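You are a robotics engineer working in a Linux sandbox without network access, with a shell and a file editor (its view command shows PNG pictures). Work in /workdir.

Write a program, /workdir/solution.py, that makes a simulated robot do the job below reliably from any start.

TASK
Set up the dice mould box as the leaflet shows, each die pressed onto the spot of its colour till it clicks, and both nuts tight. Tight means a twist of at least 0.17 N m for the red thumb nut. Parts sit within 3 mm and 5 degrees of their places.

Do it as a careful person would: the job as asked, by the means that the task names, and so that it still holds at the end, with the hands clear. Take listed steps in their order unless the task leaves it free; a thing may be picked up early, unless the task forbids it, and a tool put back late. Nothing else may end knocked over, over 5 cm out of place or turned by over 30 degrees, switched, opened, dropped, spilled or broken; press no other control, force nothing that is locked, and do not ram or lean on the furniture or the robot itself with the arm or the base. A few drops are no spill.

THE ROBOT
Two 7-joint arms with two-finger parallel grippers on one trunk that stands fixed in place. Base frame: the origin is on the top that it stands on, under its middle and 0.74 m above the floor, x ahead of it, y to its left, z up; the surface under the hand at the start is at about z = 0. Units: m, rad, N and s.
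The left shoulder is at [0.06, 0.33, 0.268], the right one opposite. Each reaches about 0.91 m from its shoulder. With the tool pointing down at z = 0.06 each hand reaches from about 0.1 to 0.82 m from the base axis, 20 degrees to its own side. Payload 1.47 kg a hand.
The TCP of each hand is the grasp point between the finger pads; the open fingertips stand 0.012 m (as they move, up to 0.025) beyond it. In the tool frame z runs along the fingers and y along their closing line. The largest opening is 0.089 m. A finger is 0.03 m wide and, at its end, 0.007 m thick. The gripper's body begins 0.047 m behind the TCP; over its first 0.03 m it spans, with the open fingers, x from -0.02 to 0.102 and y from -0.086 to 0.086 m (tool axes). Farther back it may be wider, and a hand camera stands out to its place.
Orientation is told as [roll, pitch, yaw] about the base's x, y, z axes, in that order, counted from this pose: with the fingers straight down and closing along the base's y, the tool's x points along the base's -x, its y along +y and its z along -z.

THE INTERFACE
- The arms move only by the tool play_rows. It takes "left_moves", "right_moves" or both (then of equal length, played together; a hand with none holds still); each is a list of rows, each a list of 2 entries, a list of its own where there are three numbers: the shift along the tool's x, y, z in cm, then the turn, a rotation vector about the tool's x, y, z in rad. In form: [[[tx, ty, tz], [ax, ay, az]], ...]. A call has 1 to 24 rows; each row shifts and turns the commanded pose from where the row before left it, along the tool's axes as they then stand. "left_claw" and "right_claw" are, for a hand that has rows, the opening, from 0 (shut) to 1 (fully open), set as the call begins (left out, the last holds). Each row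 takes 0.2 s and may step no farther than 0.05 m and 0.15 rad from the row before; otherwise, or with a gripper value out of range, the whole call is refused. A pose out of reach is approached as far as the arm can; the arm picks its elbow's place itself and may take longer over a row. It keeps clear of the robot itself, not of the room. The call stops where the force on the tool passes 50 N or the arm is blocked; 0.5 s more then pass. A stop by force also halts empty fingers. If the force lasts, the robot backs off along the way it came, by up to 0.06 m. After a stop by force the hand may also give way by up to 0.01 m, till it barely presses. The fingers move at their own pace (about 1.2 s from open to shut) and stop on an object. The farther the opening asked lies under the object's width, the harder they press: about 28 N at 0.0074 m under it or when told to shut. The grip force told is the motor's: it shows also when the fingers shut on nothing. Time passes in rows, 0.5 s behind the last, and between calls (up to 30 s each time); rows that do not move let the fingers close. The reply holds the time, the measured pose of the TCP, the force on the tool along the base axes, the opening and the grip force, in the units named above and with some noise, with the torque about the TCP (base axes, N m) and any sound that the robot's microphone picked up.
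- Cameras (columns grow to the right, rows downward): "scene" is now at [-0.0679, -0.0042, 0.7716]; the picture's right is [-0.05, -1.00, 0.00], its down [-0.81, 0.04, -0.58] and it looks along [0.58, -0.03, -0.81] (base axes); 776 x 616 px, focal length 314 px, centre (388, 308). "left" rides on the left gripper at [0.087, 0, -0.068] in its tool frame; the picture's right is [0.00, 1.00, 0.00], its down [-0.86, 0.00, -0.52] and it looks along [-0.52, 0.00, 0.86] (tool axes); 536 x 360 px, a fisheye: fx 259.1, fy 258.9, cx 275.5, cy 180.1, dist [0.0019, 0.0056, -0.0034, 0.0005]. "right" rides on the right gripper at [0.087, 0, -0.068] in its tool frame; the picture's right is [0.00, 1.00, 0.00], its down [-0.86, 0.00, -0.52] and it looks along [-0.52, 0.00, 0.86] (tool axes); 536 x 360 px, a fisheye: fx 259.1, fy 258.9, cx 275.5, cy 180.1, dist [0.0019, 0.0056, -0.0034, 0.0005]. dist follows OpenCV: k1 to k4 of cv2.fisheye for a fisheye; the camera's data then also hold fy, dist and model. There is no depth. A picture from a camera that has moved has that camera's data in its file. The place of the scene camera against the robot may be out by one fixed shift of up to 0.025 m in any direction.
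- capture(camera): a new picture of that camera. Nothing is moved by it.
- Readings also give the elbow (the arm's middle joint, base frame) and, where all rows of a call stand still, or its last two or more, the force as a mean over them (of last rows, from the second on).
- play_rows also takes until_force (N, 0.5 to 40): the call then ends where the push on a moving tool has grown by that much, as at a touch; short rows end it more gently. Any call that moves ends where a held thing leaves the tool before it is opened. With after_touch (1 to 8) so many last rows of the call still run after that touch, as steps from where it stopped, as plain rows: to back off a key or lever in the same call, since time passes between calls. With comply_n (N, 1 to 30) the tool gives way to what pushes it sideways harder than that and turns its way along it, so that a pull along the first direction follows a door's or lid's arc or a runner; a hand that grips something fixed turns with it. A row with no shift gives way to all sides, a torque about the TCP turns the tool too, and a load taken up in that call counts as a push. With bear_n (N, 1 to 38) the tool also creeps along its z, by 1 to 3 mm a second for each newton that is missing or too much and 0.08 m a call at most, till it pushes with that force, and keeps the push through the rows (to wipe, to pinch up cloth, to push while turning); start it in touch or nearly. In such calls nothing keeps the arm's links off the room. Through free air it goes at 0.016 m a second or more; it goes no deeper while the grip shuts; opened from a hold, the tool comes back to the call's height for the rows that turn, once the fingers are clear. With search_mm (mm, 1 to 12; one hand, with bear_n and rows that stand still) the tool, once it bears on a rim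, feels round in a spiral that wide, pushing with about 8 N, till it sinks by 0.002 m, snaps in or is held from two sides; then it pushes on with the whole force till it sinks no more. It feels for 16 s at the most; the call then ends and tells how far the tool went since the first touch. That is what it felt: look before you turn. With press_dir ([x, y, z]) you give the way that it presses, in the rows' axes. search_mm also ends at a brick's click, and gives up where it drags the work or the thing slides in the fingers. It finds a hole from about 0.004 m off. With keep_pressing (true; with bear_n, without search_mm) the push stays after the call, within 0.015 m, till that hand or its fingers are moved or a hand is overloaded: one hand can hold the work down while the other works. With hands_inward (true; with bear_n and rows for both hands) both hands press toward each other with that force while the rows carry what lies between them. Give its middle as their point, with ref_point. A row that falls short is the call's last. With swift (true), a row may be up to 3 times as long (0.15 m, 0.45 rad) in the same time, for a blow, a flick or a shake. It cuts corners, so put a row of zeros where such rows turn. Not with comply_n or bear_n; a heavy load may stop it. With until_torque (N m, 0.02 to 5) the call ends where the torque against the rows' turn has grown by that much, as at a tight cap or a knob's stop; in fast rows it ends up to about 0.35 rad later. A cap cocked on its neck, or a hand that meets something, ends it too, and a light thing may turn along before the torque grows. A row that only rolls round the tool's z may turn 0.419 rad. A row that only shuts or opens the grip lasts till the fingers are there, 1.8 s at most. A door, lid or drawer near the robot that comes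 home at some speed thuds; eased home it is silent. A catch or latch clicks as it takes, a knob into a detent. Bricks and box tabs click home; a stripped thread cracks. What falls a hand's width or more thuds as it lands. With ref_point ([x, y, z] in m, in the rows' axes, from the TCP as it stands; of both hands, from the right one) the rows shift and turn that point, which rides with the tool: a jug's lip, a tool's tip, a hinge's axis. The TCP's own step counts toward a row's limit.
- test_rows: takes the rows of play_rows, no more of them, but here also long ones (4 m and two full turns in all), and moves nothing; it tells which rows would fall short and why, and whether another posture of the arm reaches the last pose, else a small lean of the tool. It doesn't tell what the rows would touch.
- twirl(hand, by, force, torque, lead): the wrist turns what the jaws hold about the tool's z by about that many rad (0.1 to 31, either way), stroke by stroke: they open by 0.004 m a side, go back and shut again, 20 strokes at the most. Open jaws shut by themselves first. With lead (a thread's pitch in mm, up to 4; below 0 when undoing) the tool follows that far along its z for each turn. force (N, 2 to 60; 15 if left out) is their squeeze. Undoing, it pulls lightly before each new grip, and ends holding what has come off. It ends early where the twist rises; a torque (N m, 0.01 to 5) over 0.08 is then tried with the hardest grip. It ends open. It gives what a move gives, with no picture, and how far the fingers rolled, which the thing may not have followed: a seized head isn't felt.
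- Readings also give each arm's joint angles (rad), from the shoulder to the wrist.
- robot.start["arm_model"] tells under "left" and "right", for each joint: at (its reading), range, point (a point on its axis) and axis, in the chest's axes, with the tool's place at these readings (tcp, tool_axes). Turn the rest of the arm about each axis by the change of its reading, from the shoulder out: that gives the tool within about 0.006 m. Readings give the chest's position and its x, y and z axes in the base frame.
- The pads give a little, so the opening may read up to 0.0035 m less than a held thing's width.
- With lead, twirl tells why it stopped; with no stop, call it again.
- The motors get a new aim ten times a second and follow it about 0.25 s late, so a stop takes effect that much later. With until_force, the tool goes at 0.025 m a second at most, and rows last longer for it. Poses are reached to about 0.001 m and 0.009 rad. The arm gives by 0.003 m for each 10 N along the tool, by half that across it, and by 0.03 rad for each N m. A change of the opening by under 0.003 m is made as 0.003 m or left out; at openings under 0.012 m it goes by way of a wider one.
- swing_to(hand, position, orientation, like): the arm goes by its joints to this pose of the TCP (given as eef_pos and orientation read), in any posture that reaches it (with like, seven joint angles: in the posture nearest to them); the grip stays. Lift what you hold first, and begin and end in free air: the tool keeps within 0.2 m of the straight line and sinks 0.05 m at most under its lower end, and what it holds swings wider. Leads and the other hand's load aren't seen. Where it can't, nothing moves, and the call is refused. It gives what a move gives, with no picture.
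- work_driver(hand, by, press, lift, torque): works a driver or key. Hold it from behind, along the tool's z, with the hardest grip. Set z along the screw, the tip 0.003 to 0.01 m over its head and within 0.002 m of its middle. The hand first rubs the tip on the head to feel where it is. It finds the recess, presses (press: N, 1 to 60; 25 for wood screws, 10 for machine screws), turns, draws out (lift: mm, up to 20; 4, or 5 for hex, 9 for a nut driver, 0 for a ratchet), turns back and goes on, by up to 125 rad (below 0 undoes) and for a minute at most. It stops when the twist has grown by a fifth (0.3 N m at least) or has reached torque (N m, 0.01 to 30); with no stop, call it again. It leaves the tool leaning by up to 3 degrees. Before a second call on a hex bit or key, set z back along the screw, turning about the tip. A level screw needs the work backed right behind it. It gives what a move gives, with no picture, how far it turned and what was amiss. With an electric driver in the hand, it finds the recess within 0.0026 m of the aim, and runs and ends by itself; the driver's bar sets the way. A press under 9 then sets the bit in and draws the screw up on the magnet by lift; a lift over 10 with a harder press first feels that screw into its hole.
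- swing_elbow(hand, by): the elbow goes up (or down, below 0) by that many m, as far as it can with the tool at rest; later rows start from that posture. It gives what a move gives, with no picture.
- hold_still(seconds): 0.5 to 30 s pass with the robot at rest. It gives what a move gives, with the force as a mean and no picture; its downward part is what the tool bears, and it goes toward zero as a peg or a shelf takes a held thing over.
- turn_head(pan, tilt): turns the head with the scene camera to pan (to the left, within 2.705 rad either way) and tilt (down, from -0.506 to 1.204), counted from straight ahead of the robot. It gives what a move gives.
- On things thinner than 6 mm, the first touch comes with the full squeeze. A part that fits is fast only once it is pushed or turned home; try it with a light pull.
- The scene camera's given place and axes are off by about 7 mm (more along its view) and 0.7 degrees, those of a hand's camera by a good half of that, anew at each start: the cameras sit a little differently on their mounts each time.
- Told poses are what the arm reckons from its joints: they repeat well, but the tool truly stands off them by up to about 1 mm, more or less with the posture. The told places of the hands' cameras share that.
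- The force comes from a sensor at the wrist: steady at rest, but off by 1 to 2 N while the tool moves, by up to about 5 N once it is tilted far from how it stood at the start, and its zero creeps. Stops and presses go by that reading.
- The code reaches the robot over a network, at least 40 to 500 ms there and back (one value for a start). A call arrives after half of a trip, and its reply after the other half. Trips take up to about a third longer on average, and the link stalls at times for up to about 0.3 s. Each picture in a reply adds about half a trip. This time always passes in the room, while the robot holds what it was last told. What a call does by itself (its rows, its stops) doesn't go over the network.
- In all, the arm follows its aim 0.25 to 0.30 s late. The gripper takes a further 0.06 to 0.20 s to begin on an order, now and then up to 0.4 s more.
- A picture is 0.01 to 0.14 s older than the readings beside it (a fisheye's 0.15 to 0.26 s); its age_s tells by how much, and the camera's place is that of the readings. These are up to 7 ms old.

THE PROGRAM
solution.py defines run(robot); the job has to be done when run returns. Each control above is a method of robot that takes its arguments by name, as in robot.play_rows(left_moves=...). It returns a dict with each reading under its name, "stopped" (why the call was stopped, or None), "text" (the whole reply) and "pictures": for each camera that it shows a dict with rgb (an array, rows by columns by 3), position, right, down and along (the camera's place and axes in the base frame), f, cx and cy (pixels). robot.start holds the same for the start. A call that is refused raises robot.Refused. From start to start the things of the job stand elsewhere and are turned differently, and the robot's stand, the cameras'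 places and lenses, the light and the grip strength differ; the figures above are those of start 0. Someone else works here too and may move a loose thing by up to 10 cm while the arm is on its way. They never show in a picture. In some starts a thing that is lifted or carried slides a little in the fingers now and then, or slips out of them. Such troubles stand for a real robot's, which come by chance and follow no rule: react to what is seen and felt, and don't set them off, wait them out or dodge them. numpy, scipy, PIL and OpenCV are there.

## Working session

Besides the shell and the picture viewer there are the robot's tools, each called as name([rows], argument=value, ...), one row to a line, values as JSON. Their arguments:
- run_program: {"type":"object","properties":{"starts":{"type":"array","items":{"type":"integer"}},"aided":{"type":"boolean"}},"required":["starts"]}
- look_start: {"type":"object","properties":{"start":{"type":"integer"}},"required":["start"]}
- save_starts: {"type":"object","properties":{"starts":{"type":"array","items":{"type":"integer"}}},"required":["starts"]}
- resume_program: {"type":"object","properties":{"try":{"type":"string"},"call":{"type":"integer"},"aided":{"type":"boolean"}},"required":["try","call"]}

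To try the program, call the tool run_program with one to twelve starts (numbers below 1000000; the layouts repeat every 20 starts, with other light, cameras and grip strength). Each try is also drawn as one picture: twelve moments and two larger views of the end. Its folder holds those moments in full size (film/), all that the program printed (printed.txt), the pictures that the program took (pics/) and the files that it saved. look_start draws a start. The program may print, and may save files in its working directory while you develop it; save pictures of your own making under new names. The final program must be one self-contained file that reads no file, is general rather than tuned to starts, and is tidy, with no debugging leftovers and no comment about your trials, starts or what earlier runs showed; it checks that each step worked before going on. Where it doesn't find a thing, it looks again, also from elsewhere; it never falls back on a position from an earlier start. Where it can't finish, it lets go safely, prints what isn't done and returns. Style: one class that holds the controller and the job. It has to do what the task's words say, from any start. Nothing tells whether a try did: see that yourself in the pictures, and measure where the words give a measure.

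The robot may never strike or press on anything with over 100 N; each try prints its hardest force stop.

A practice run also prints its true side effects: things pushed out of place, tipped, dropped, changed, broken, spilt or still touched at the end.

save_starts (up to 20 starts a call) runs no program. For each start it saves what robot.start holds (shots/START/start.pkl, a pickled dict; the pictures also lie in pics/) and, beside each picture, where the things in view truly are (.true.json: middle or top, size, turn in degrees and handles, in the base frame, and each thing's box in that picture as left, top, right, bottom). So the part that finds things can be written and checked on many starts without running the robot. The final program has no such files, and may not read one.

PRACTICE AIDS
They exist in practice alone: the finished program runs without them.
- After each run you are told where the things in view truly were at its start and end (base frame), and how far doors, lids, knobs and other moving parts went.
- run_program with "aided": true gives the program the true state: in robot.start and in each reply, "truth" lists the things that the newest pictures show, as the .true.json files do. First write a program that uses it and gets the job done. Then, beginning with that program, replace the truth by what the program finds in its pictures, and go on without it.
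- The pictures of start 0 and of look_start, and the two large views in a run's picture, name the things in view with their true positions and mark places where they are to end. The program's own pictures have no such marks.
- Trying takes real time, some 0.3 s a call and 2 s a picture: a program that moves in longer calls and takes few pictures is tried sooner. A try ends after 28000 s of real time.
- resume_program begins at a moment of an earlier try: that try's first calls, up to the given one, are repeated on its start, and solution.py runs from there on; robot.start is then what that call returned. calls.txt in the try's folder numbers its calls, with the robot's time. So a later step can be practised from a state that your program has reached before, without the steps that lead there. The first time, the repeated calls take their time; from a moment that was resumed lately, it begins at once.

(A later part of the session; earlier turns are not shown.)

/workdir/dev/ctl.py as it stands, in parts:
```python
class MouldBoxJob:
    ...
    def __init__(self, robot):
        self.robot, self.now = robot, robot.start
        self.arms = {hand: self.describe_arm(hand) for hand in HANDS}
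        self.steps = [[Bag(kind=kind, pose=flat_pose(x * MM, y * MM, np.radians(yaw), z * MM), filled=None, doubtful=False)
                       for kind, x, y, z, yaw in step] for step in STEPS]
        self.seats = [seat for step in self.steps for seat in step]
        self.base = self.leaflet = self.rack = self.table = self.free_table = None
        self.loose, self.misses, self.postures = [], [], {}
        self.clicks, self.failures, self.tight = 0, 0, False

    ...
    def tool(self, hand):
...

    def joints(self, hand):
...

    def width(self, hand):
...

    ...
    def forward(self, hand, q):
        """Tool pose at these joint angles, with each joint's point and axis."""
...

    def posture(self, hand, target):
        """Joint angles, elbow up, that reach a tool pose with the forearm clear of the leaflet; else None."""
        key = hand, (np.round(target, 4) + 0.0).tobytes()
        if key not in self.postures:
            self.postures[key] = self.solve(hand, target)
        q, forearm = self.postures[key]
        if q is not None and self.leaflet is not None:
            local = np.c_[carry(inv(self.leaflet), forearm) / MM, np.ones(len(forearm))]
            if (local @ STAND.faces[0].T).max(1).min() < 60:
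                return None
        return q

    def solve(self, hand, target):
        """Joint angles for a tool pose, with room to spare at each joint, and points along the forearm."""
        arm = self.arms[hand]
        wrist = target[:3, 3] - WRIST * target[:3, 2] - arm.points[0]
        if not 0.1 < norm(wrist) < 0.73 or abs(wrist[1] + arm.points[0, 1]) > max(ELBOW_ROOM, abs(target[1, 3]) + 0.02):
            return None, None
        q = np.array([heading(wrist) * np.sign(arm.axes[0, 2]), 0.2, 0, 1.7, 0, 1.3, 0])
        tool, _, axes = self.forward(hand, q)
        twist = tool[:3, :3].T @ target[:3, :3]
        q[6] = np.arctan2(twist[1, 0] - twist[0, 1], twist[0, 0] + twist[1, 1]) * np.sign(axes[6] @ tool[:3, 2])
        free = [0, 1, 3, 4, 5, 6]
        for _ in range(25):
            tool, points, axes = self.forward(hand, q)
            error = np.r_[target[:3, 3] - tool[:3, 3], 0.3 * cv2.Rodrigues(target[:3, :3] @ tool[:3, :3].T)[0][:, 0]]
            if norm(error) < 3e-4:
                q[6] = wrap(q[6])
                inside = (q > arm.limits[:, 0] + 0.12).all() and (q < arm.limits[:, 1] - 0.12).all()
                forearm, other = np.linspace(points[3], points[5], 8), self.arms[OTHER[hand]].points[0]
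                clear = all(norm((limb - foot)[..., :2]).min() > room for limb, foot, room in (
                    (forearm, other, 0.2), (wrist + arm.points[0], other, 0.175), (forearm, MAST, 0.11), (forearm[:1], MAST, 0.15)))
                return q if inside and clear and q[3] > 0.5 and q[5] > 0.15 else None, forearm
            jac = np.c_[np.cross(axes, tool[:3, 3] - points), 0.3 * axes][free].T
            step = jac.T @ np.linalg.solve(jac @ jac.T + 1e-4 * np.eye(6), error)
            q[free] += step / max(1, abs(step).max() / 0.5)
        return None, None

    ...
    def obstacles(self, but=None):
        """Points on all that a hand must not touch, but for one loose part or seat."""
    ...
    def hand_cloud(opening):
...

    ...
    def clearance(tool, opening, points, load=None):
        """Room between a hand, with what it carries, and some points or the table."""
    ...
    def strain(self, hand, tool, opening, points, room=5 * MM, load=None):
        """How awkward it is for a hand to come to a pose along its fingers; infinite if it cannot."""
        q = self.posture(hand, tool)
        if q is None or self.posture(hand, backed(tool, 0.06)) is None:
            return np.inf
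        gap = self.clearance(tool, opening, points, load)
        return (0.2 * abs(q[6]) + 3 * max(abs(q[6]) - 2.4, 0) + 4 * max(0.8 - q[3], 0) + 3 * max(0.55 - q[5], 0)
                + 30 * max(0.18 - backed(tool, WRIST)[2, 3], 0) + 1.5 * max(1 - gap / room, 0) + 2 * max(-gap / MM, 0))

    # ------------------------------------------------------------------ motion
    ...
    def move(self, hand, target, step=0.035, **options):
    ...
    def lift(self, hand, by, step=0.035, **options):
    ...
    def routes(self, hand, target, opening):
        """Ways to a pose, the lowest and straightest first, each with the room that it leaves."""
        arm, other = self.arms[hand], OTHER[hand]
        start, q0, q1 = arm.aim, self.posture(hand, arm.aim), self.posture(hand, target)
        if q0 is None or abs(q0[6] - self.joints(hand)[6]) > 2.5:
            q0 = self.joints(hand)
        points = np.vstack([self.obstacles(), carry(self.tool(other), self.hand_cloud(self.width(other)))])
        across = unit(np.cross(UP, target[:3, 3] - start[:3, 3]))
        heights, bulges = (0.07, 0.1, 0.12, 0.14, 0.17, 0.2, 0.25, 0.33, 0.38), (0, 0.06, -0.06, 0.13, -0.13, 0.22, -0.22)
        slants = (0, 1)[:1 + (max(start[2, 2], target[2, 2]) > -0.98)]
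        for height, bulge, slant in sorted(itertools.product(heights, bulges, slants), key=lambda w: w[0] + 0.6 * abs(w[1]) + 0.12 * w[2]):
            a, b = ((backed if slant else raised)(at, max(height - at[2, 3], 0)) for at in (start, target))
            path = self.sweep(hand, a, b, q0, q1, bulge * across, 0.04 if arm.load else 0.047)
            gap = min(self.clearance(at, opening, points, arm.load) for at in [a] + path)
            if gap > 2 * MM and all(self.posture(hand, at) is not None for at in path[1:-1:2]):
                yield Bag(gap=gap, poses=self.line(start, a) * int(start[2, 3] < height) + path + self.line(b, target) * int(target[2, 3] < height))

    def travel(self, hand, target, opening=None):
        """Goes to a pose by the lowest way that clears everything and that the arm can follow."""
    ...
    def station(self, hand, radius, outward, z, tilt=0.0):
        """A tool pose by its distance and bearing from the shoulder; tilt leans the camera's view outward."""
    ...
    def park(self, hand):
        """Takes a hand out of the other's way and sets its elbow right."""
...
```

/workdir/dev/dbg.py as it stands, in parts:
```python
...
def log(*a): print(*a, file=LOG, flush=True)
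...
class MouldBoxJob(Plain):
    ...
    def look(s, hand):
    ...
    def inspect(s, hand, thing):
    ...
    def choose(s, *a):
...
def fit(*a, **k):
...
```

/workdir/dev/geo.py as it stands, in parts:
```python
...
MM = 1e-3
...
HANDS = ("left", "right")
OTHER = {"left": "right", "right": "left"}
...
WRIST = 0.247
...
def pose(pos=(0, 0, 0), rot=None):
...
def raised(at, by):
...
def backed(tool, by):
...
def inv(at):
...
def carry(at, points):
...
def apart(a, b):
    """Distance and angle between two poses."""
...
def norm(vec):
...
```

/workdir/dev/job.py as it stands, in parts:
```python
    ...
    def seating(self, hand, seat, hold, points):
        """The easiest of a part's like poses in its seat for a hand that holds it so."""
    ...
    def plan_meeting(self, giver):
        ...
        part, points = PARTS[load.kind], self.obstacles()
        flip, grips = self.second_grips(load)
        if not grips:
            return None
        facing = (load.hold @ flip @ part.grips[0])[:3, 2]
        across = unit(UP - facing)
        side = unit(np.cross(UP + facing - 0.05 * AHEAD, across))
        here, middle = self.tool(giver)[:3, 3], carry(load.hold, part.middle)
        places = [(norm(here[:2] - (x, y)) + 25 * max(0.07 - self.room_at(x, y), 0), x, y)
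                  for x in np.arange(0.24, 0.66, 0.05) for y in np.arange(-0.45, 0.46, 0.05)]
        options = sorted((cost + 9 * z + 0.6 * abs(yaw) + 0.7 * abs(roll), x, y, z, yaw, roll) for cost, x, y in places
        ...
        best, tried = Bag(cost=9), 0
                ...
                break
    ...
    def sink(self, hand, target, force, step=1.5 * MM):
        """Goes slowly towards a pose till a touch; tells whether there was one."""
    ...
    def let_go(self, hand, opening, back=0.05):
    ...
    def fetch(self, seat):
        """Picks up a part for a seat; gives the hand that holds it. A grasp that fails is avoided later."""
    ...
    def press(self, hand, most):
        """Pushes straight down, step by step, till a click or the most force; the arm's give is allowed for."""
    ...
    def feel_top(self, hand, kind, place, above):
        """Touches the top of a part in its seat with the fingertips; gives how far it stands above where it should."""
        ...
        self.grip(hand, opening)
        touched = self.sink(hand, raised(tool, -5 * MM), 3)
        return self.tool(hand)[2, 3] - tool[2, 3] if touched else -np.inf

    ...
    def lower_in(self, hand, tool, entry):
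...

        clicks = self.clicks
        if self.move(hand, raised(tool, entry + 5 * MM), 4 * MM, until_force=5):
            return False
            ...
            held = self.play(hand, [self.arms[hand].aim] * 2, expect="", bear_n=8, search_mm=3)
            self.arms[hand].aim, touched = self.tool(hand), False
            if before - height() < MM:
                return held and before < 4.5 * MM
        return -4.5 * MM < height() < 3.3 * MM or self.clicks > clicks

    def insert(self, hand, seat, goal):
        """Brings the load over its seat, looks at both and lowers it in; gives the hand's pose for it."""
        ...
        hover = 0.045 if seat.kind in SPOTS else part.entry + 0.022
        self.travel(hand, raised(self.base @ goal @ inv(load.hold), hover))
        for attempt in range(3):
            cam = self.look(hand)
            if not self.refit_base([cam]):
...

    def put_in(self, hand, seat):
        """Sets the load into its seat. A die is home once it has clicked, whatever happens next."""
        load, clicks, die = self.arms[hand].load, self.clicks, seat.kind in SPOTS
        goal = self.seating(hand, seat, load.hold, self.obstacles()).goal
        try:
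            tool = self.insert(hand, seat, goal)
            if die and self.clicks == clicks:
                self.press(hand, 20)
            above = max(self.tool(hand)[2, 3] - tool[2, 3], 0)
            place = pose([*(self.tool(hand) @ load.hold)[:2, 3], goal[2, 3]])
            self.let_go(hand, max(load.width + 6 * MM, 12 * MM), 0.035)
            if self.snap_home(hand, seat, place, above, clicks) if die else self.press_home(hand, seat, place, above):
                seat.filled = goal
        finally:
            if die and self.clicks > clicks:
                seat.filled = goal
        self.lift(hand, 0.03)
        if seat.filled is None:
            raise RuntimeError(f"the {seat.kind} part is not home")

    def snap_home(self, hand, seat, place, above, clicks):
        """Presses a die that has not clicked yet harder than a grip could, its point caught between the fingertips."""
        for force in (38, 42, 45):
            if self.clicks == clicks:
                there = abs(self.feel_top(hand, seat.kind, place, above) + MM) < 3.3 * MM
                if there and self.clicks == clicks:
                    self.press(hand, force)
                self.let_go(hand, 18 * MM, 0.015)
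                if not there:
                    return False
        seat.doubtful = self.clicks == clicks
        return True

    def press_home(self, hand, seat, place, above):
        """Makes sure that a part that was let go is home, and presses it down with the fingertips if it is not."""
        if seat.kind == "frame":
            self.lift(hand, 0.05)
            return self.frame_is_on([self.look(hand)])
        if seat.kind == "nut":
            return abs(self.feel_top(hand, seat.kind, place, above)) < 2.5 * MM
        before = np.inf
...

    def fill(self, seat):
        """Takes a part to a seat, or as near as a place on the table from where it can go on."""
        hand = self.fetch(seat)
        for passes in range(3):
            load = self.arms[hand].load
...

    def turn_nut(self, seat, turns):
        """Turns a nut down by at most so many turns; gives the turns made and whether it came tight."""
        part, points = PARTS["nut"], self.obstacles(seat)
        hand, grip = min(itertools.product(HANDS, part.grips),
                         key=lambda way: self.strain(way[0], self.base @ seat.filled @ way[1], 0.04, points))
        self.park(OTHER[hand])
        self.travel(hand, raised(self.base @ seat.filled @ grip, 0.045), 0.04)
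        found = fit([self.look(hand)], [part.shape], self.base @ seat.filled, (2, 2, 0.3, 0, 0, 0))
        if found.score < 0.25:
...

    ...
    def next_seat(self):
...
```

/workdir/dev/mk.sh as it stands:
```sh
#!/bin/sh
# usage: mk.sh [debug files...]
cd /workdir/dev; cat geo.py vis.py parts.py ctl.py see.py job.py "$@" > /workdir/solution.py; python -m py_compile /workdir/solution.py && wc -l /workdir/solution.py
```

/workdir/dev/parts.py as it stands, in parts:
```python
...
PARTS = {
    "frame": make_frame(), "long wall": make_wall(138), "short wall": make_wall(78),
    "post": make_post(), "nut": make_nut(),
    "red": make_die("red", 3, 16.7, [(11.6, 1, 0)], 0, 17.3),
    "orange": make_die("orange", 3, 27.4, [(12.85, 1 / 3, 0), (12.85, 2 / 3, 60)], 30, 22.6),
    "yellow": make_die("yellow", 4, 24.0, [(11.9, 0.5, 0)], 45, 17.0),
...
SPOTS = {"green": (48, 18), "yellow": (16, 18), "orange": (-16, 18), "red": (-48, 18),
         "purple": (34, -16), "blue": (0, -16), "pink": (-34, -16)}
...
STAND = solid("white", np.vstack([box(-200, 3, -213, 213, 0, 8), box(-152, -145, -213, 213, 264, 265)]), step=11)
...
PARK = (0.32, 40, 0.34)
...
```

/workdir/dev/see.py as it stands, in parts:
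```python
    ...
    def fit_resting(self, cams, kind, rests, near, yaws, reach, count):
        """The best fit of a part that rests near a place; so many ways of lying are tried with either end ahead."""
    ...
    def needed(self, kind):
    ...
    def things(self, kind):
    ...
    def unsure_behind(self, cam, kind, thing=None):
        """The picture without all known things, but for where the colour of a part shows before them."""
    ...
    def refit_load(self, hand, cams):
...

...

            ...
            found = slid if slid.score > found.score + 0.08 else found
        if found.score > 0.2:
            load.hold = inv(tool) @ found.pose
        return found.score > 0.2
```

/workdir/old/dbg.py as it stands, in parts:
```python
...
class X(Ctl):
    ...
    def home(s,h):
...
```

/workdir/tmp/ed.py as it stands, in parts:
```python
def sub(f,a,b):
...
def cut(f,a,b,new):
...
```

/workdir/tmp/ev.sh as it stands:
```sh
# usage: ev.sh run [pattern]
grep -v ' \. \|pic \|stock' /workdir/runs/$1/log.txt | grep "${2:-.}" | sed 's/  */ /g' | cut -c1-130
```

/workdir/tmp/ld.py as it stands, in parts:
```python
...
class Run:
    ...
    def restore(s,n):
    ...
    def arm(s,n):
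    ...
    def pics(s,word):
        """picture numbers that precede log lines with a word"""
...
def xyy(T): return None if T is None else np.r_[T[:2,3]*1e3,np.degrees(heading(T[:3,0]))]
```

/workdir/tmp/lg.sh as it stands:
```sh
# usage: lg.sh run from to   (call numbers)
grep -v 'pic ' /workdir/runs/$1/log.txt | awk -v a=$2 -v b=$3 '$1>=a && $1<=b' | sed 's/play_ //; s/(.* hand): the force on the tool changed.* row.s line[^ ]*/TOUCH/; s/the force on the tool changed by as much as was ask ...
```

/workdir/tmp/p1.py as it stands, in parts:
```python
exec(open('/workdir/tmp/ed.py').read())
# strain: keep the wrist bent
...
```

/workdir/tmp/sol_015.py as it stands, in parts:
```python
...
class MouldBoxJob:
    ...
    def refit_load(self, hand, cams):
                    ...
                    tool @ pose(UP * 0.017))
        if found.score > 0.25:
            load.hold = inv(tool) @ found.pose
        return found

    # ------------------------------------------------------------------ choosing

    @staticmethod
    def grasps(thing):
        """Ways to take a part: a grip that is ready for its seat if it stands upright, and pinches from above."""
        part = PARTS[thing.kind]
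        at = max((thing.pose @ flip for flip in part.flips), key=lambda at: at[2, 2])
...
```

```bash
cd /workdir; grep -l "Not done: the click" runs/*/printed.txt; sh tmp/lg.sh 026_start22 278 294 220; sh tmp/ev.sh 026_start22 "meeting\|choose" | awk '{$2="";print}' | uniq | head -60
```

```text
runs/026_start22/printed.txt
 279 385.2 . r 21 _claw=0.38 [396.2 219.8 76.7] F [ 0.4 0.3 -0.1] w34.0 q1.0,0.8,-0.0,1.4,0.0,1.0
 281 386.4 inspect yellow 0.63 [-0.4 0. 0.2] truth [ 0.2 0.8 -1. ]
 282 386.4 choose yellow right False 4.5 [395.6 219.8 27.1] open 34
 283 388.6 . r 1 _claw=0.38 [395.9 220.1 67.2] F [ 0.3 0.4 -0.1] w34.0 
 284 392.1 . r 13 force=5 [395.6 220.1 26.5] F [0. 0.2 0.1] w34.0 
 285 393.7 . r 1 _claw=0 [395.6 220.1 26.8] F [-0.3 0.3 0.1] w17.6 
 285 393.7 meeting ('1.5', array([350.3, 375.7, 42.8]), array([-0.3, 0.6, -0.7])) cpu 0.1
 285 393.7 hand_over right 
 287 399.9 . r 24 [362.2 333.7 69.9] F [0.4 0.5 0.1] w17.6 q0.6,1.1,0.7,1.3,-0.1,0.7
 288 402.2 . r 11 [354.3 364.7 75. ] F [ 0.3 1.3 -0.1] w17.6 row 8 (right hand): the arm was blocked (upper arm on something outside); the commanded pose is now q0.5,1.2,0.9,1.3,-0.3,0.5
 288 402.2 !! hand_over row 8 (right hand): the arm was blocked (upper arm on something outside); the commanded pose is now the measured one
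 288 402.2 !! fill row 8 (right hand): the arm was blocked (upper arm on something outside); the commanded pose is now the measured one
 288 402.2 free_hands
 289 403.8 . r 4 [358.4 349. 70.1] F [ 0.2 1.1 -0.5] w17.6 
 291 405.6 . r 4 [369. 327.3 101.6] F [ 0.3 1.3 -0.1] w17.6 
 291 405.6 set_down right
 293 409.7 . r 10 [339.9 158.7 46. ] F [-0.1 0.4 0.2] w17.6 
 294 413.8 . r 16 force=2.5 [339.5 159.1 26.7] F [0.3 0.3 0.3] w17.6 row 16 (right hand): TOUCH,0.5,1.8,-0.4,0.8
105  choose green left False 4.7 [638.9 75.9 26.1] open 34
111  choose green left False 3.4 [638.6 75.7 26.6] open 34
114  meeting ('2.4', array([590. , 324.8, 73. ]), array([-0. , -0.7, -0.7])) cpu 1.1
147  choose yellow right False 3.6 [ 627. -137.7 26.5] open 34
152  choose yellow right False 3.4 [ 626.7 -137. 26.9] open 34
155  meeting ('2.0', array([350.5, 375.2, 43.6]), array([-0.3, 0.6, -0.7])) cpu 0.2
215  choose yellow right False 5.1 [390.3 219.8 26.2] open 34
221  choose yellow right False 3.7 [390.4 220.3 26.4] open 34
224  meeting ('1.6', array([350.4, 375.3, 42.7]), array([-0.3, 0.7, -0.7])) cpu 0.1
276  choose yellow right False 5.5 [395.9 219.7 26.6] open 34
282  choose yellow right False 4.5 [395.6 219.8 27.1] open 34
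285  meeting ('1.5', array([350.3, 375.7, 42.8]), array([-0.3, 0.6, -0.7])) cpu 0.1
344  choose yellow right False 4.4 [339.6 158.9 26.2] open 34
350  choose yellow right False 3.2 [339.2 158.3 26.4] open 34
353  meeting ('1.7', array([350.4, 375.5, 43.5]), array([-0.3, 0.7, -0.7])) cpu 0.1
433  choose orange right False 3.7 [ 601.6 -516.1 26.5] open 34
438  choose orange right False 3.3 [ 601.1 -515.6 26.8] open 34
441  meeting ('1.8', array([ 540. , -377.7, 42.3]), array([ 0. , 0.7, -0.7])) cpu 0.1
493  choose orange right False 4.6 [ 650.9 -434.4 27. ] open 34
499  choose orange right False 4.0 [ 651.3 -434.1 26.9] open 34
502  meeting ('1.1', array([ 540. , -377. , 71.1]), array([ 0. , 0.7, -0.7])) cpu 0.1
552  choose red right False 4.6 [ 587. -440. 27.5] open 34
558  choose red right False 4.0 [ 587. -439.6 27.6] open 34
561  meeting ('1.0', array([ 540. , -376.1, 76. ]), array([ 0. , 0.8, -0.7])) cpu 0.1
611  choose purple right False 4.8 [ 665.3 -179.5 26.3] open 34
617  choose purple right False 4.0 [ 664.9 -179. 26.3] open 34
620  meeting ('1.8', array([ 540. , -376.5, 42.9]), array([ 0. , 0.7, -0.7])) cpu 0.1
671  choose blue right False 5.6 [ 630.1 -309.8 26.4] open 34
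677  choose blue right False 5.1 [ 629.8 -309.3 26.2] open 34
680  meeting ('1.3', array([ 540. , -375.9, 73.5]), array([ 0. , 0.7, -0.7])) cpu 0.1
731  choose blue right False 5.3 [ 616.5 -325.7 26.4] open 34
737  choose blue right False 4.6 [ 615.7 -325.2 26.6] open 34
740  meeting ('2.0', array([ 640. , -275.4, 43.5]), array([ 0. , 0.7, -0.7])) cpu 0.1
779  choose pink left False 13.0 [ 521.4 -266.2 29.7] open 34
784  choose pink left False 16.3 [ 520.3 -265.9 29.5] open 34
787  meeting None cpu 0.0
794  choose pink left False 5.5 [354. 191.9 26.6] open 34
800  choose pink left False 4.7 [354.2 191.5 26.7] open 34
803  meeting ('2.0', array([590. , 325.6, 73.6]), array([-0. , -0.7, -0.7])) cpu 0.9
837  choose post right True 0.6 [616.2 -3.8 63.2] open 36
842  choose post right True 0.4 [615.3 -3.4 63. ] open 36
863  choose post right True 0.4 [ 560.7 -264.4 63.3] open 36
868  choose post right True 0.2 [ 562.2 -266.5 63. ] open 36
886  choose post right True 0.7 [328.1 240.3 63.2] open 36
891  choose post right True 0.4 [327.9 240.1 63.1] open 36
914  choose post left True 0.9 [601.2 203.3 63.2] open 36
920  choose post left True 0.3 [601.2 203.3 63. ] open 36
938  choose long wall left True 1.2 [501. 193.1 64.1] open 20
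947  choose long wall left True 1.0 [501. 193.2 63.9] open 20
973  choose long wall left True 0.7 [444.9 194.3 63.9] open 20
982  choose long wall left True 0.5 [444.6 194.1 64. ] open 20
1009  choose short wall left True 1.9 [503.4 328. 64. ] open 20
1018  choose short wall left True 1.6 [503.1 328. 63.2] open 20
1042  choose short wall left True 2.3 [447.5 329.6 64.5] open 20
1051  choose short wall left True 1.6 [446.3 329.1 63.8] open 20
1123  choose short wall left False 5.8 [515.8 133. 38.9] open 66
1129  choose short wall left False 4.6 [515.7 133. 39.1] open 66
1132  meeting ('1.5', array([629. , 267. , 60.6]), array([-0. , -0.7, -0.7])) cpu 0.1
1174  choose frame right True 1.4 [ 462.1 -359.5 27.3] open 34
1179  choose frame right True 0.8 [ 462. -359. 26.7] open 34
```

View /workdir/runs/026_start22/film.png

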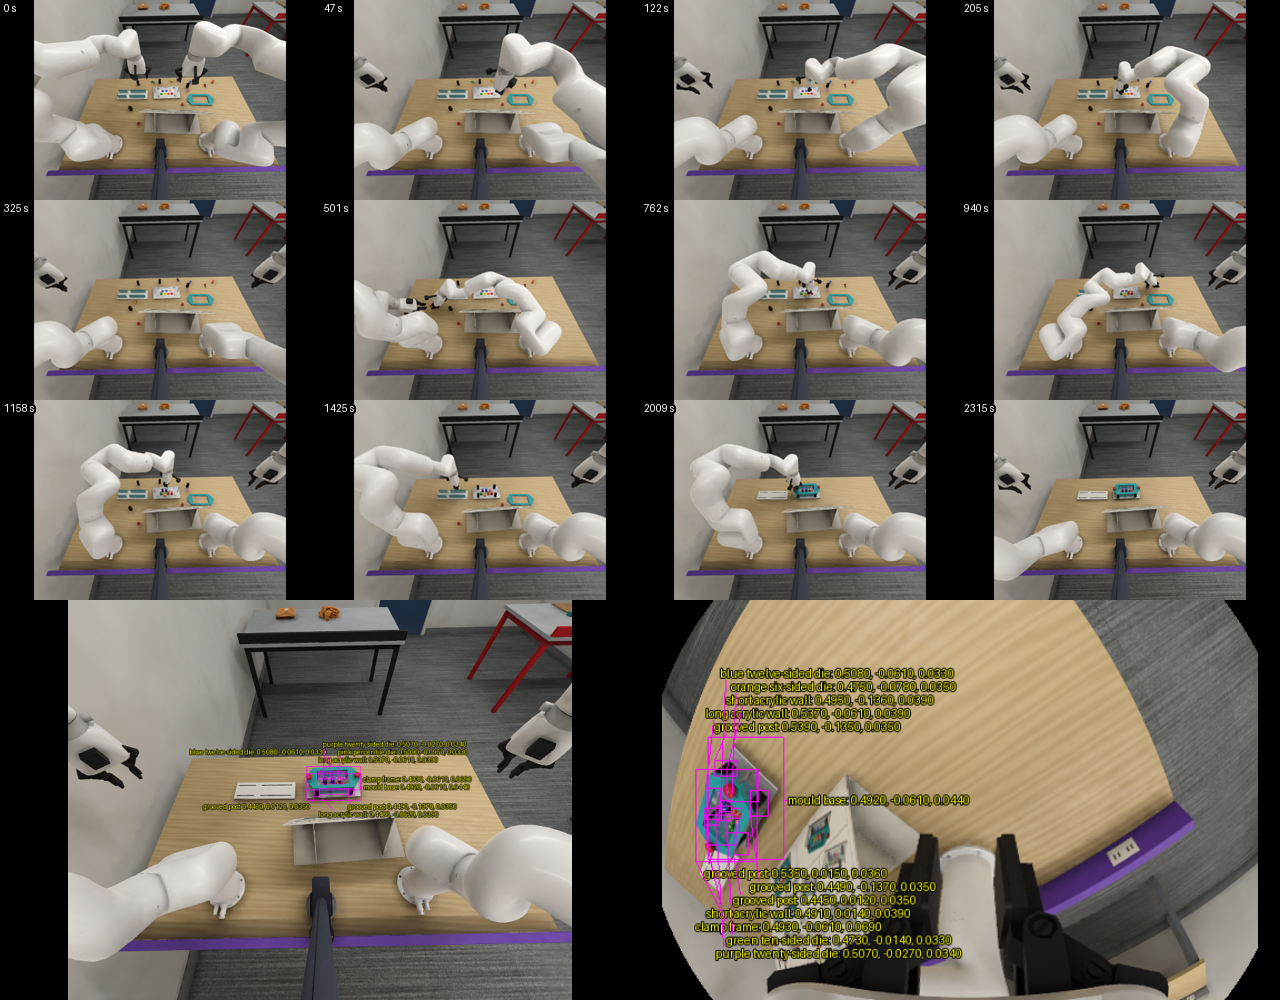

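```bash
cd /workdir; n=$(grep "no clear way" runs/026_start23/log.txt | head -1 | awk '{print $1}'); sh tmp/lg.sh 026_start23 $((n-16)) $((n+3)) 200; n=$(grep "no clear way" runs/026_start38/log.txt | head -1 | awk '{print $1}'); sh tmp/lg.sh 026_start38 $((n-12)) $((n+1)) 200; cat > tmp/q2.py <<'E'
import re,glob,numpy as np
rows=[]
for f in sorted(glob.glob('/workdir/runs/02[0-9]*/log.txt')):
    for l in open(f):
        m=re.search(r'load (.+?) (\d) (True|False) (.*) truth ?(\[.*\])?',l)
        if m:
            sc=[float(s.split()[0]) for s in m[4].split('|')]
            e=np.linalg.norm(np.array(m[5][1:-1].split(),float)) if m[5] else np.nan
            rows.append((m[1],int(m[2]),m[3],max(sc),round(e,1),f.split('/')[3],l.split()[0]))
print(len(rows))
for r in sorted(rows,key=lambda r:r[3]):
    if r[2]=='True' and (r[3]<0.45 or r[4]>3): print(r)
E
python tmp/q2.py
```

```text
 808 1223.8 . l 1 _claw=0.13 [ 476. -181.3 131.6] F [-0.2 -0.6 -0.3] w11.7 
 809 1224.7 . l 1 _claw=0.13 [ 476. -181.4 131.8] F [-0.2 -0.7 -0.3] w11.7 
 810 1227.7 . l 12 force=3 [ 475.8 -181.2 119.1] F [-0.4 -0.1 0.5] w11.7 row 12 (left hand): TOUCH
 810 1227.7 feel_top -> -0.0002671543004018617
 811 1228.8 . l 2 [ 475.4 -181.6 148.7] F [ 0. -0.4 -0.9] w11.7 
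 811 1228.8 turn_nut nut 5.0
 813 1231.0 . l 6 _claw=0.45 [493.9 26.5 154.5] F [ 0. -0.4 -0.2] w39.5 
 816 1233.7 . l 2 [493.8 26. 124.2] F [-0.1 -0.5 -0.2] w39.5 
 817 1234.7 . l 1 [493.5 25.9 124.4] F [ 0. -0.6 -0.2] w39.5 
 818 1235.5 . l 1 [493.7 27.7 125.4] F [-0.3 -0.3 -0.3] w39.5 
 819 1236.5 . l 1 [493.5 26.6 125.6] F [-0.2 -0.7 -0.2] w39.5 
 820 1238.2 . l 5 force=5 [493.1 26.6 109.6] F [-0.2 -0.6 -0.2] w39.5 
 821 1301.9 . twirl l 0 by=19 force=15 orque=0.23 lead=1 [493.1 27.2 106.3] F [-0.3 -0.6 -0.4] w37.7 18.85 
 822 1352.1 . twirl l 0 by=13 force=15 orque=0.23 lead=1 [493.5 26.6 104.9] F [-0.2 -0.6 -0.4] w37.7 12.566 
 823 1353.5 . l 1 _claw=0.45 [493.5 26.6 104.8] F [-0.2 -0.6 -0.4] w40.3 
 824 1354.7 . l 2 [493.6 26.5 135.6] F [-0.2 -0.7 -0.5] w40.3 
 824 1354.7 turn_nut -> (5.000011692174985, False)
 824 1354.7 turn_nut nut 9
 824 1354.7 !! turn_nut no clear way to go
 824 1354.7 free_hands
 826 1358.1 . l 4 [494.1 26.4 175.5] F [-0.2 -0.6 -0.3] w40.3 
 826 1358.1 !! free_hands no clear way to go
 826 1358.1 free_hands
 267 431.8 . r 2 [486. 182.8 60.1] F [-0.4 -0.3 13.5] w21.8 
 268 433.0 . r 2 [486. 182.9 60. ] F [ 0.2 -0.2 18.6] w21.8 
 269 434.3 . r 2 [486.3 183.3 59. ] F [ 1.3 1.3 18.8] w21.8 snap 
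 270 435.9 . r 4 [486.4 183.4 59. ] F [-0.4 -0.7 0.9] w21.8 
 271 437.4 . r 1 _claw=0.31 [486.4 183.3 58.9] F [-0.2 -0.4 0.5] w27.4 
 272 438.8 . r 3 [485.5 182.9 93.8] F [ 0. -0.5 0.1] w27.8 
 273 440.2 . r 2 [486.1 183. 123.5] F [ 0.3 -0.3 0.3] w27.4 
 273 440.2 fill red
 274 440.2 choose red right False 4.5 [ 140.8 -112.4 29.3] open 34
 276 444.7 . r 13 _claw=0.38 [ 153. -118.1 76.5] F [ 0.5 -0.3 0.4] w33.7 
 278 446.0 inspect red 0.57 [-0.8 0.3 -0.1] truth [-0.2 -0. -1.7]
 279 446.0 choose red right False 8.1 [ 129.8 -105.9 29.2] open 34
 279 446.0 !! fill no clear way to go
 279 446.0 free_hands
389
('red', 2, 'True', 0.22, np.float64(8.6), '026_start21', '290')
('purple', 2, 'True', 0.28, nan, '022_start8', '295')
('pink', 1, 'True', 0.31, np.float64(1.6), '022_start6', '1110')
('red', 1, 'True', 0.32, np.float64(2.2), '022_start8', '263')
('red', 1, 'True', 0.33, np.float64(0.9), '022_start4', '280')
('blue', 2, 'True', 0.33, np.float64(1.3), '022_start9', '370')
('nut', 1, 'True', 0.33, nan, '026_start23', '778')
('green', 2, 'True', 0.34, np.float64(0.6), '022_start11', '121')
('purple', 2, 'True', 0.35, nan, '022_start9', '329')
('nut', 1, 'True', 0.35, nan, '026_start38', '918')
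('nut', 2, 'True', 0.36, nan, '022_start11', '1020')
('blue', 2, 'True', 0.36, np.float64(1.0), '026_start25', '398')
('pink', 2, 'True', 0.38, np.float64(2.6), '022_start11', '456')
('red', 1, 'True', 0.39, np.float64(2.5), '022_start18', '332')
('pink', 2, 'True', 0.39, np.float64(0.1), '022_start8', '440')
('blue', 1, 'True', 0.39, np.float64(1.9), '022_start9', '383')
('nut', 1, 'True', 0.4, nan, '026_start38', '897')
('purple', 2, 'True', 0.41, nan, '022_start6', '1016')
('red', 1, 'True', 0.41, np.float64(2.2), '026_start23', '272')
('green', 2, 'True', 0.42, np.float64(1.4), '022_start9', '121')
('blue', 1, 'True', 0.42, np.float64(1.3), '026_start23', '360')
('pink', 2, 'True', 0.43, np.float64(0.6), '022_start6', '1116')
('short wall', 2, 'True', 0.62, np.float64(3.7), '026_start23', '650')
('orange', 1, 'True', 0.64, np.float64(3.1), '022_start9', '238')
('short wall', 2, 'True', 0.66, np.float64(4.0), '026_start23', '689')
('long wall', 2, 'True', 0.74, np.float64(3.8), '022_start8', '619')
```

```bash
cd /workdir; cat tmp/ed.py; cp -r dev old/dev_026; cat > tmp/e1.py <<'E'
exec(open('/workdir/tmp/ed.py').read())
sub('ctl','''            if gap > 2 * MM and all(self.posture(hand, at) is not None for at in path[1:-1:2]):
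''','''            easy = (self.posture(hand, at) is not None for at in path[1:-1:2])
            if gap > least and all(itertools.dropwhile(lambda fine: cramped and not fine, easy)):
''')
sub('ctl','''        if q0 is None or abs(q0[6] - self.joints(hand)[6]) > 2.5:
            q0 = self.joints(hand)
        points = np.vstack([self.obstacles(), carry(self.tool(other), self.hand_cloud(self.width(other)))])
''','''        cramped = q0 is None or abs(q0[6] - self.joints(hand)[6]) > 2.5
        q0 = self.joints(hand) if cramped else q0
        points = np.vstack([self.obstacles(), carry(self.tool(other), self.hand_cloud(self.width(other)))])
        least = min(3 * MM, *(self.clearance(at, opening, points, arm.load) for at in (start, target))) - MM
''')
E
python tmp/e1.py; cat > tmp/q3.py <<'E'
exec(open('/workdir/tmp/ld.py').read())
r=Run('026_start23'); n=max(r.V); j=r.restore(n)
T0=j.tool('left'); q=j.joints('left').copy(); print(q, T0[:3,3])
for q7 in np.linspace(-3.04,3.04,15):
    qq=q.copy(); qq[6]=q7
    T=j.forward('left',qq)[0]; T[:3,3]=[.4936,.0265,.1356]
    j.now=dict(j.now); j.now['left_joint angles']=qq; j.arms['left'].aim=T
    rt=next(j.routes('left',j.station('left',*PARK),0.04),None)
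    print('%.2f'%q7, j.posture('left',T) is not None, rt and (round(rt.gap*1e3),len(rt.poses)))
r=Run('026_start38'); 
n=[p for p,l in r.pics('inspect') if l.split()[0]=='278'][0]; j=r.restore(n); j.barred=lambda h,t:False
seat=j.next_seat(); th=j.things('red')[0]; r.arm(n); j.inspect('right',th); w=j.choose(seat,[th],['right']); print(w.cost,w.tool[:3,3])
v=backed(w.tool,.05); pts=j.obstacles()
print(j.clearance(j.arms['right'].aim,.034,pts),j.clearance(v,.034,pts),j.posture('right',j.arms['right'].aim),j.posture('right',v))
rt=next(j.routes('right',v,0.034),None); print(rt and (rt.gap,len(rt.poses)))
E
OMP_NUM_THREADS=1 timeout 500 python tmp/q3.py; grep -c "no clear way" runs/026_start38/log.txt;  grep "no clear way" runs/026_start38/log.txt | head -5
```

```text
def sub(f,a,b):
    f='/workdir/dev/'+f+'.py';s=open(f).read(); assert s.count(a)==1,(f,s.count(a),a); open(f,'w').write(s.replace(a,b))
def cut(f,a,b,new):
    f='/workdir/dev/'+f+'.py';s=open(f).read(); assert s.count(a)==1,(f,s.count(a),a); i=s.index(a);j=len(s) if b is None else s.index(b,i+1); open(f,'w').write(s[:i]+new+s[j:])
[ 0.3  0.3  0.3  1.9 -0.1  1.   0.1] [0.5 0.  0.2]
-3.04 False (19, 40)
-2.61 True (19, 36)
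-2.17 True (19, 32)
-1.74 True (19, 28)
-1.30 True (19, 24)
-0.87 True (19, 21)
-0.43 True (19, 17)
0.00 True (19, 16)
0.43 True (19, 16)
0.87 True (19, 16)
1.30 True (19, 16)
1.74 True (19, 16)
2.17 True (19, 16)
2.61 True (19, 16)
3.04 False (19, 16)
8.12041748893291 [ 0.1 -0.1  0. ]
0.0360425662770446 -0.012832211481641168 [ 0.9 -0.5  0.   3.   0.4  0.8  1.1] [ 1.5 -0.4  0.   2.9 -0.4  0.8  2.3]
(np.float64(-0.01283202007495117), 7)
8
 279  446.0   !! fill no clear way to go
 940 1651.4   !! turn_nut no clear way to go
 942 1655.0   !! free_hands no clear way to go
 944 1658.7   !! free_hands no clear way to go
 944 1658.7   !! free_hands no clear way to go
```

```bash
cd /workdir; cat > tmp/e2.py <<'E'
exec(open('/workdir/tmp/ed.py').read())
sub('ctl','''        least = min(3 * MM, *(self.clearance(at, opening, points, arm.load) for at in (start, target))) - MM
''','''        least = min(3 * MM, self.clearance(raised(start, 0.1), opening, points, arm.load)) - MM
''')
sub('ctl','''        gap = self.clearance(tool, opening, points, load)
        return (0.2 * abs(q[6]) + 3 * max(abs(q[6]) - 2.4, 0) + 4 * max(0.8 - q[3], 0) + 3 * max(0.55 - q[5], 0)
                + 30 * max(0.18 - backed(tool, WRIST)[2, 3], 0) + 1.5 * max(1 - gap / room, 0) + 2 * max(-gap / MM, 0))
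''','''        gap = min(self.clearance(tool, opening, points, load), self.clearance(backed(tool, 0.06), opening, points) - 3 * MM)
        return (0.2 * abs(q[6]) + 3 * max(abs(q[6]) - 2.4, 0) + 4 * max(0.8 - q[3], 0) + 3 * max(0.55 - q[5], 0)
                + 30 * max(0.18 - backed(tool, WRIST)[2, 3], 0) + 40 * max(0.12 - self.leaflet_gap(hand, tool), 0)
                + 1.5 * max(1 - gap / room, 0) + 2 * max(-gap / MM, 0))
''')
cut('ctl','    def posture(self','    def solve(self','''    def posture(self, hand, target):
        """Joint angles, elbow up, that reach a tool pose with the arm clear of the leaflet; else None."""
        q = self.solved(hand, target)[0]
        return q if q is not None and self.leaflet_gap(hand, target) > 0.06 else None

    def leaflet_gap(self, hand, target):
        """How far the middle line of an arm that reaches a tool pose stays from the leaflet."""
        if self.leaflet is None:
            return np.inf
        limb = carry(inv(self.leaflet), self.solved(hand, target)[1]) / MM
        return (np.c_[limb, np.ones(len(limb))] @ STAND.faces[0].T).max(1).min() * MM

    def solved(self, hand, target):
        key = hand, (np.round(target, 4) + 0.0).tobytes()
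        if key not in self.postures:
            self.postures[key] = self.solve(hand, target)
        return self.postures[key]

''')
sub('ctl','''and points along the forearm."""''','''and points along the arm."""''')
sub('ctl','''                return q if inside and clear and q[3] > 0.5 and q[5] > 0.15 else None, forearm
''','''                limb = np.vstack([np.linspace(points[1], points[3], 8)[3:], forearm])
                return q if inside and clear and q[3] > 0.5 and q[5] > 0.15 else None, limb
''')
E
python tmp/e2.py; cat > tmp/q4.py <<'E'
exec(open('/workdir/tmp/ld.py').read())
np.set_printoptions(precision=2)
r=Run('026_start22')
n=[p for p,l in r.pics('load') if l.split()[0]=='357'][0]; j=r.restore(n)
T=j.arms['right'].aim; print(j.posture('right',T),j.joints('right'),j.leaflet_gap('right',T), xyy(j.leaflet))
print(j.solved('right',T)[1])
def gap(q):
    _,p,_=j.forward('right',np.array(q)); L=carry(inv(j.leaflet),np.linspace(p[1],p[3],8))/MM
    return (np.c_[L,np.ones(8)]@STAND.faces[0].T).max(1)
print(gap([0.5,1.2,0.9,1.3,-0.3,0.5,0]),gap(j.joints('right')),gap(j.solved('right',T)[0]))
E
OMP_NUM_THREADS=1 timeout 500 python tmp/q4.py
```

```text
None [ 0.68  1.12  0.63  1.28  0.32  0.44 -1.38] 0.05979343962311009 [325.67 -98.16  -2.05]
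[[ 0.12 -0.23  0.31]
 [ 0.14 -0.19  0.33]
 [ 0.16 -0.16  0.34]
 [ 0.17 -0.12  0.36]
 [ 0.19 -0.09  0.38]
 [ 0.19 -0.09  0.38]
 [ 0.22 -0.05  0.35]
 [ 0.24 -0.01  0.33]
 [ 0.26  0.03  0.31]
 [ 0.28  0.07  0.29]
 [ 0.3   0.11  0.27]
 [ 0.32  0.15  0.25]
 [ 0.35  0.19  0.23]]
[103.99  74.52  45.05  35.57  46.4   69.99 103.12 136.26] [103.99  79.05  54.11  40.94  53.55  66.16  86.25 116.57] [103.99  89.26  74.53  59.79  64.22  79.5   94.78 110.06]
```

```bash
cd /workdir; cat > tmp/e3.py <<'E'
exec(open('/workdir/tmp/ed.py').read())
sub('job','''        touched = self.sink(hand, raised(tool, -5 * MM), 3)
''','''        touched = self.sink(hand, raised(tool, -8 * MM), 3)
''')
sub('see','''        if found.score > 0.2:
            load.hold = inv(tool) @ found.pose
        return found.score > 0.2
''','''        if found.score > 0.25:
            load.hold = inv(tool) @ found.pose
        return found.score > 0.25

    def die_is_on(self, hand, seat):
        """Whether a die that was let go stands on the middle of its spot; None if the picture does not tell."""
        rests, spot = PARTS[seat.kind].rests[1], self.base @ seat.pose
        found = self.fit_resting([self.unsure_behind(self.look(hand), seat.kind)], seat.kind, rests, spot, rests[0].yaws, 20, 3)
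        return bool(apart(found.pose, spot)[0] < 6 * MM) if found.score > 0.35 else None
''')
sub('job','''        clicks = self.clicks
        if self.move(hand, raised(tool, entry + 5 * MM), 4 * MM, until_force=5):''','''        clicks, width = self.clicks, self.width(hand)
        if self.move(hand, raised(tool, entry + 5 * MM), 4 * MM, until_force=5):''')
sub('job','''            self.arms[hand].aim, touched = self.tool(hand), False
''','''            self.arms[hand].aim, touched = self.tool(hand), False
            if abs(self.width(hand) - width) > 1.5 * MM:
                return self.clicks > clicks
''')
cut('job','    def put_in(self','    def press_home(self','''    def put_in(self, hand, seat):
        """Sets the load into its seat. A die is home once it has clicked, whatever happens next."""
        load, clicks, die = self.arms[hand].load, self.clicks, seat.kind in SPOTS
        goal = self.seating(hand, seat, load.hold, self.obstacles()).goal
        try:
            tool = self.insert(hand, seat, goal)
            if die and self.clicks == clicks:
                self.press(hand, 20)
            above = max(self.tool(hand)[2, 3] - tool[2, 3], 0)
            place = pose([*(self.tool(hand) @ load.hold)[:2, 3], goal[2, 3]])
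            self.let_go(hand, max(load.width + 6 * MM, 12 * MM), 0.045 if die else 0.035)
        finally:
            if die and self.clicks > clicks:
                seat.filled = goal
        self.bring_home(hand, seat, goal, place, above)

    def probe(self, seat):
        """Finds out whether a part that went missing on its way into a seat is in there after all."""
        part, place = PARTS[seat.kind], self.base @ seat.pose
        hand, grip = self.reach_for(seat, place, part.width + 6 * MM)
        self.travel(hand, raised(place @ grip, max(0.045, part.entry + 0.022)), part.width + 6 * MM)
        self.bring_home(hand, seat, seat.pose, place, part.entry)

    def reach_for(self, seat, place, opening):
        """The hand and the grip that get at a part in its seat best; the other hand is parked."""
        points = self.obstacles(seat)
        hand, grip = min(itertools.product(HANDS, PARTS[seat.kind].grips),
                         key=lambda way: self.strain(way[0], place @ way[1], opening, points) + 40 * way[1][2, 2])
        self.park(OTHER[hand])
        return hand, grip

    def bring_home(self, hand, seat, goal, place, above):
        """Sees to it that a part which stands at a place, at most so far above its seat, is home."""
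        clicks, die, seat.tried = self.clicks, seat.kind in SPOTS, False
        try:
            if seat.filled is None and (self.snap_home if die else self.press_home)(hand, seat, place, above):
                seat.filled = goal
        finally:
            if die and self.clicks > clicks:
                seat.filled = goal
        self.lift(hand, 0.03)
        if seat.filled is None:
            raise RuntimeError(f"the {seat.kind} part is not home")

    def snap_home(self, hand, seat, place, above):
        """Presses a die that has not clicked yet harder than a grip could, its point caught between the fingertips."""
        clicks, seen = self.clicks, self.die_is_on(hand, seat)
        for force in (38, 42, 45) if seen is not False else ():
            there = abs(self.feel_top(hand, seat.kind, place, above) + MM) < 3.3 * MM
            if there and self.clicks == clicks:
                self.press(hand, force)
            self.let_go(hand, 18 * MM, 0.015)
            if self.clicks > clicks or not there:
                return self.clicks > clicks
        seat.doubtful = bool(seen)
        return seat.doubtful

''')
sub('job','''        """Makes sure that a part that was let go is home, and presses it down with the fingertips if it is not."""''',
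'''        """Tells whether a part that was let go is home, after pressing it down with the fingertips if need be."""''')
sub('job','''        hand = self.fetch(seat)
''','''        if seat.tried and seat.kind != "frame" and len(self.things(seat.kind)) < self.needed(seat.kind):
            return self.probe(seat)
        hand = self.fetch(seat)
''')
sub('job','''        self.travel(hand, raised(self.base @ goal @ inv(load.hold), hover))
''','''        self.travel(hand, raised(self.base @ goal @ inv(load.hold), hover))
        seat.tried = True
''')
sub('job','''        part, points = PARTS["nut"], self.obstacles(seat)
        hand, grip = min(itertools.product(HANDS, part.grips),
                         key=lambda way: self.strain(way[0], self.base @ seat.filled @ way[1], 0.04, points))
        self.park(OTHER[hand])
''','''        hand, grip = self.reach_for(seat, self.base @ seat.filled, 0.04)
''')
sub('job','found = fit([self.look(hand)], [part.shape], self.base @ seat.filled','found = fit([self.look(hand)], [PARTS["nut"].shape], self.base @ seat.filled')
sub('job','places = [(norm(here[:2] - (x, y)) + 25','places = [(2 * norm(here[:2] - (x, y)) + 25')
sub('ctl','''z * MM), filled=None, doubtful=False)
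                       for kind''','''z * MM),
                           filled=None, tried=False, doubtful=False) for kind''')
E
python tmp/e3.py; sh dev/mk.sh dbg.py; cat tmp/mk2.sh; ls tmp/*.py | head -80 | tr '\n' ' '
```

```text
1876 /workdir/solution.py
# usage: mk2.sh drop starts...
d=$1; shift; export OMP_NUM_THREADS=1 OPENBLAS_NUM_THREADS=1
echo "$@" | tr ' ' '\n' | xargs -P2 -I{} sh -c "timeout 560 python /workdir/tmp/mock.py {} $d > /workdir/tmp/mo{}.txt 2>&1"
for s in "$@"; do uniq -c /workdir/tmp/mo$s.txt | tail -n 9 | cut -c1-160; done
tmp/ba.py tmp/c1.py tmp/col.py tmp/e1.py tmp/e2.py tmp/e3.py tmp/ed.py tmp/f2.py tmp/fitdice.py tmp/ld.py tmp/leaf.py tmp/m.py tmp/mock.py tmp/mont.py tmp/off.py tmp/p1.py tmp/p2.py tmp/pr.py tmp/q1.py tmp/q2.py tmp/q3.py tmp/q4.py tmp/sol_015.py tmp/sol_019.py tmp/stat.py tmp/sw.py tmp/sw2.py tmp/t1.py tmp/t2.py tmp/t3.py tmp/t4.py tmp/t5.py tmp/t6.py tmp/t7.py tmp/t8.py tmp/t9.py tmp/u1.py tmp/u2.py tmp/u3.py tmp/u4.py tmp/u5.py tmp/u6.py tmp/u7.py tmp/u8.py tmp/v.py tmp/w1.py tmp/w2.py tmp/w3.py tmp/w4.py tmp/w5.py tmp/w6.py tmp/w7.py tmp/w8.py tmp/x1.py tmp/x2.py tmp/y1.py tmp/y2.py tmp/y3.py tmp/y4.py tmp/y5.py tmp/y6.py tmp/y7.py tmp/y8.py tmp/z1.py tmp/z10.py tmp/z11.py tmp/z12.py tmp/z13.py tmp/z14.py tmp/z15.py tmp/z16.py tmp/z17.py tmp/z18.py tmp/z2.py tmp/z3.py tmp/z4.py tmp/z5.py tmp/z6.py tmp/z7.py tmp/z8.py 
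```

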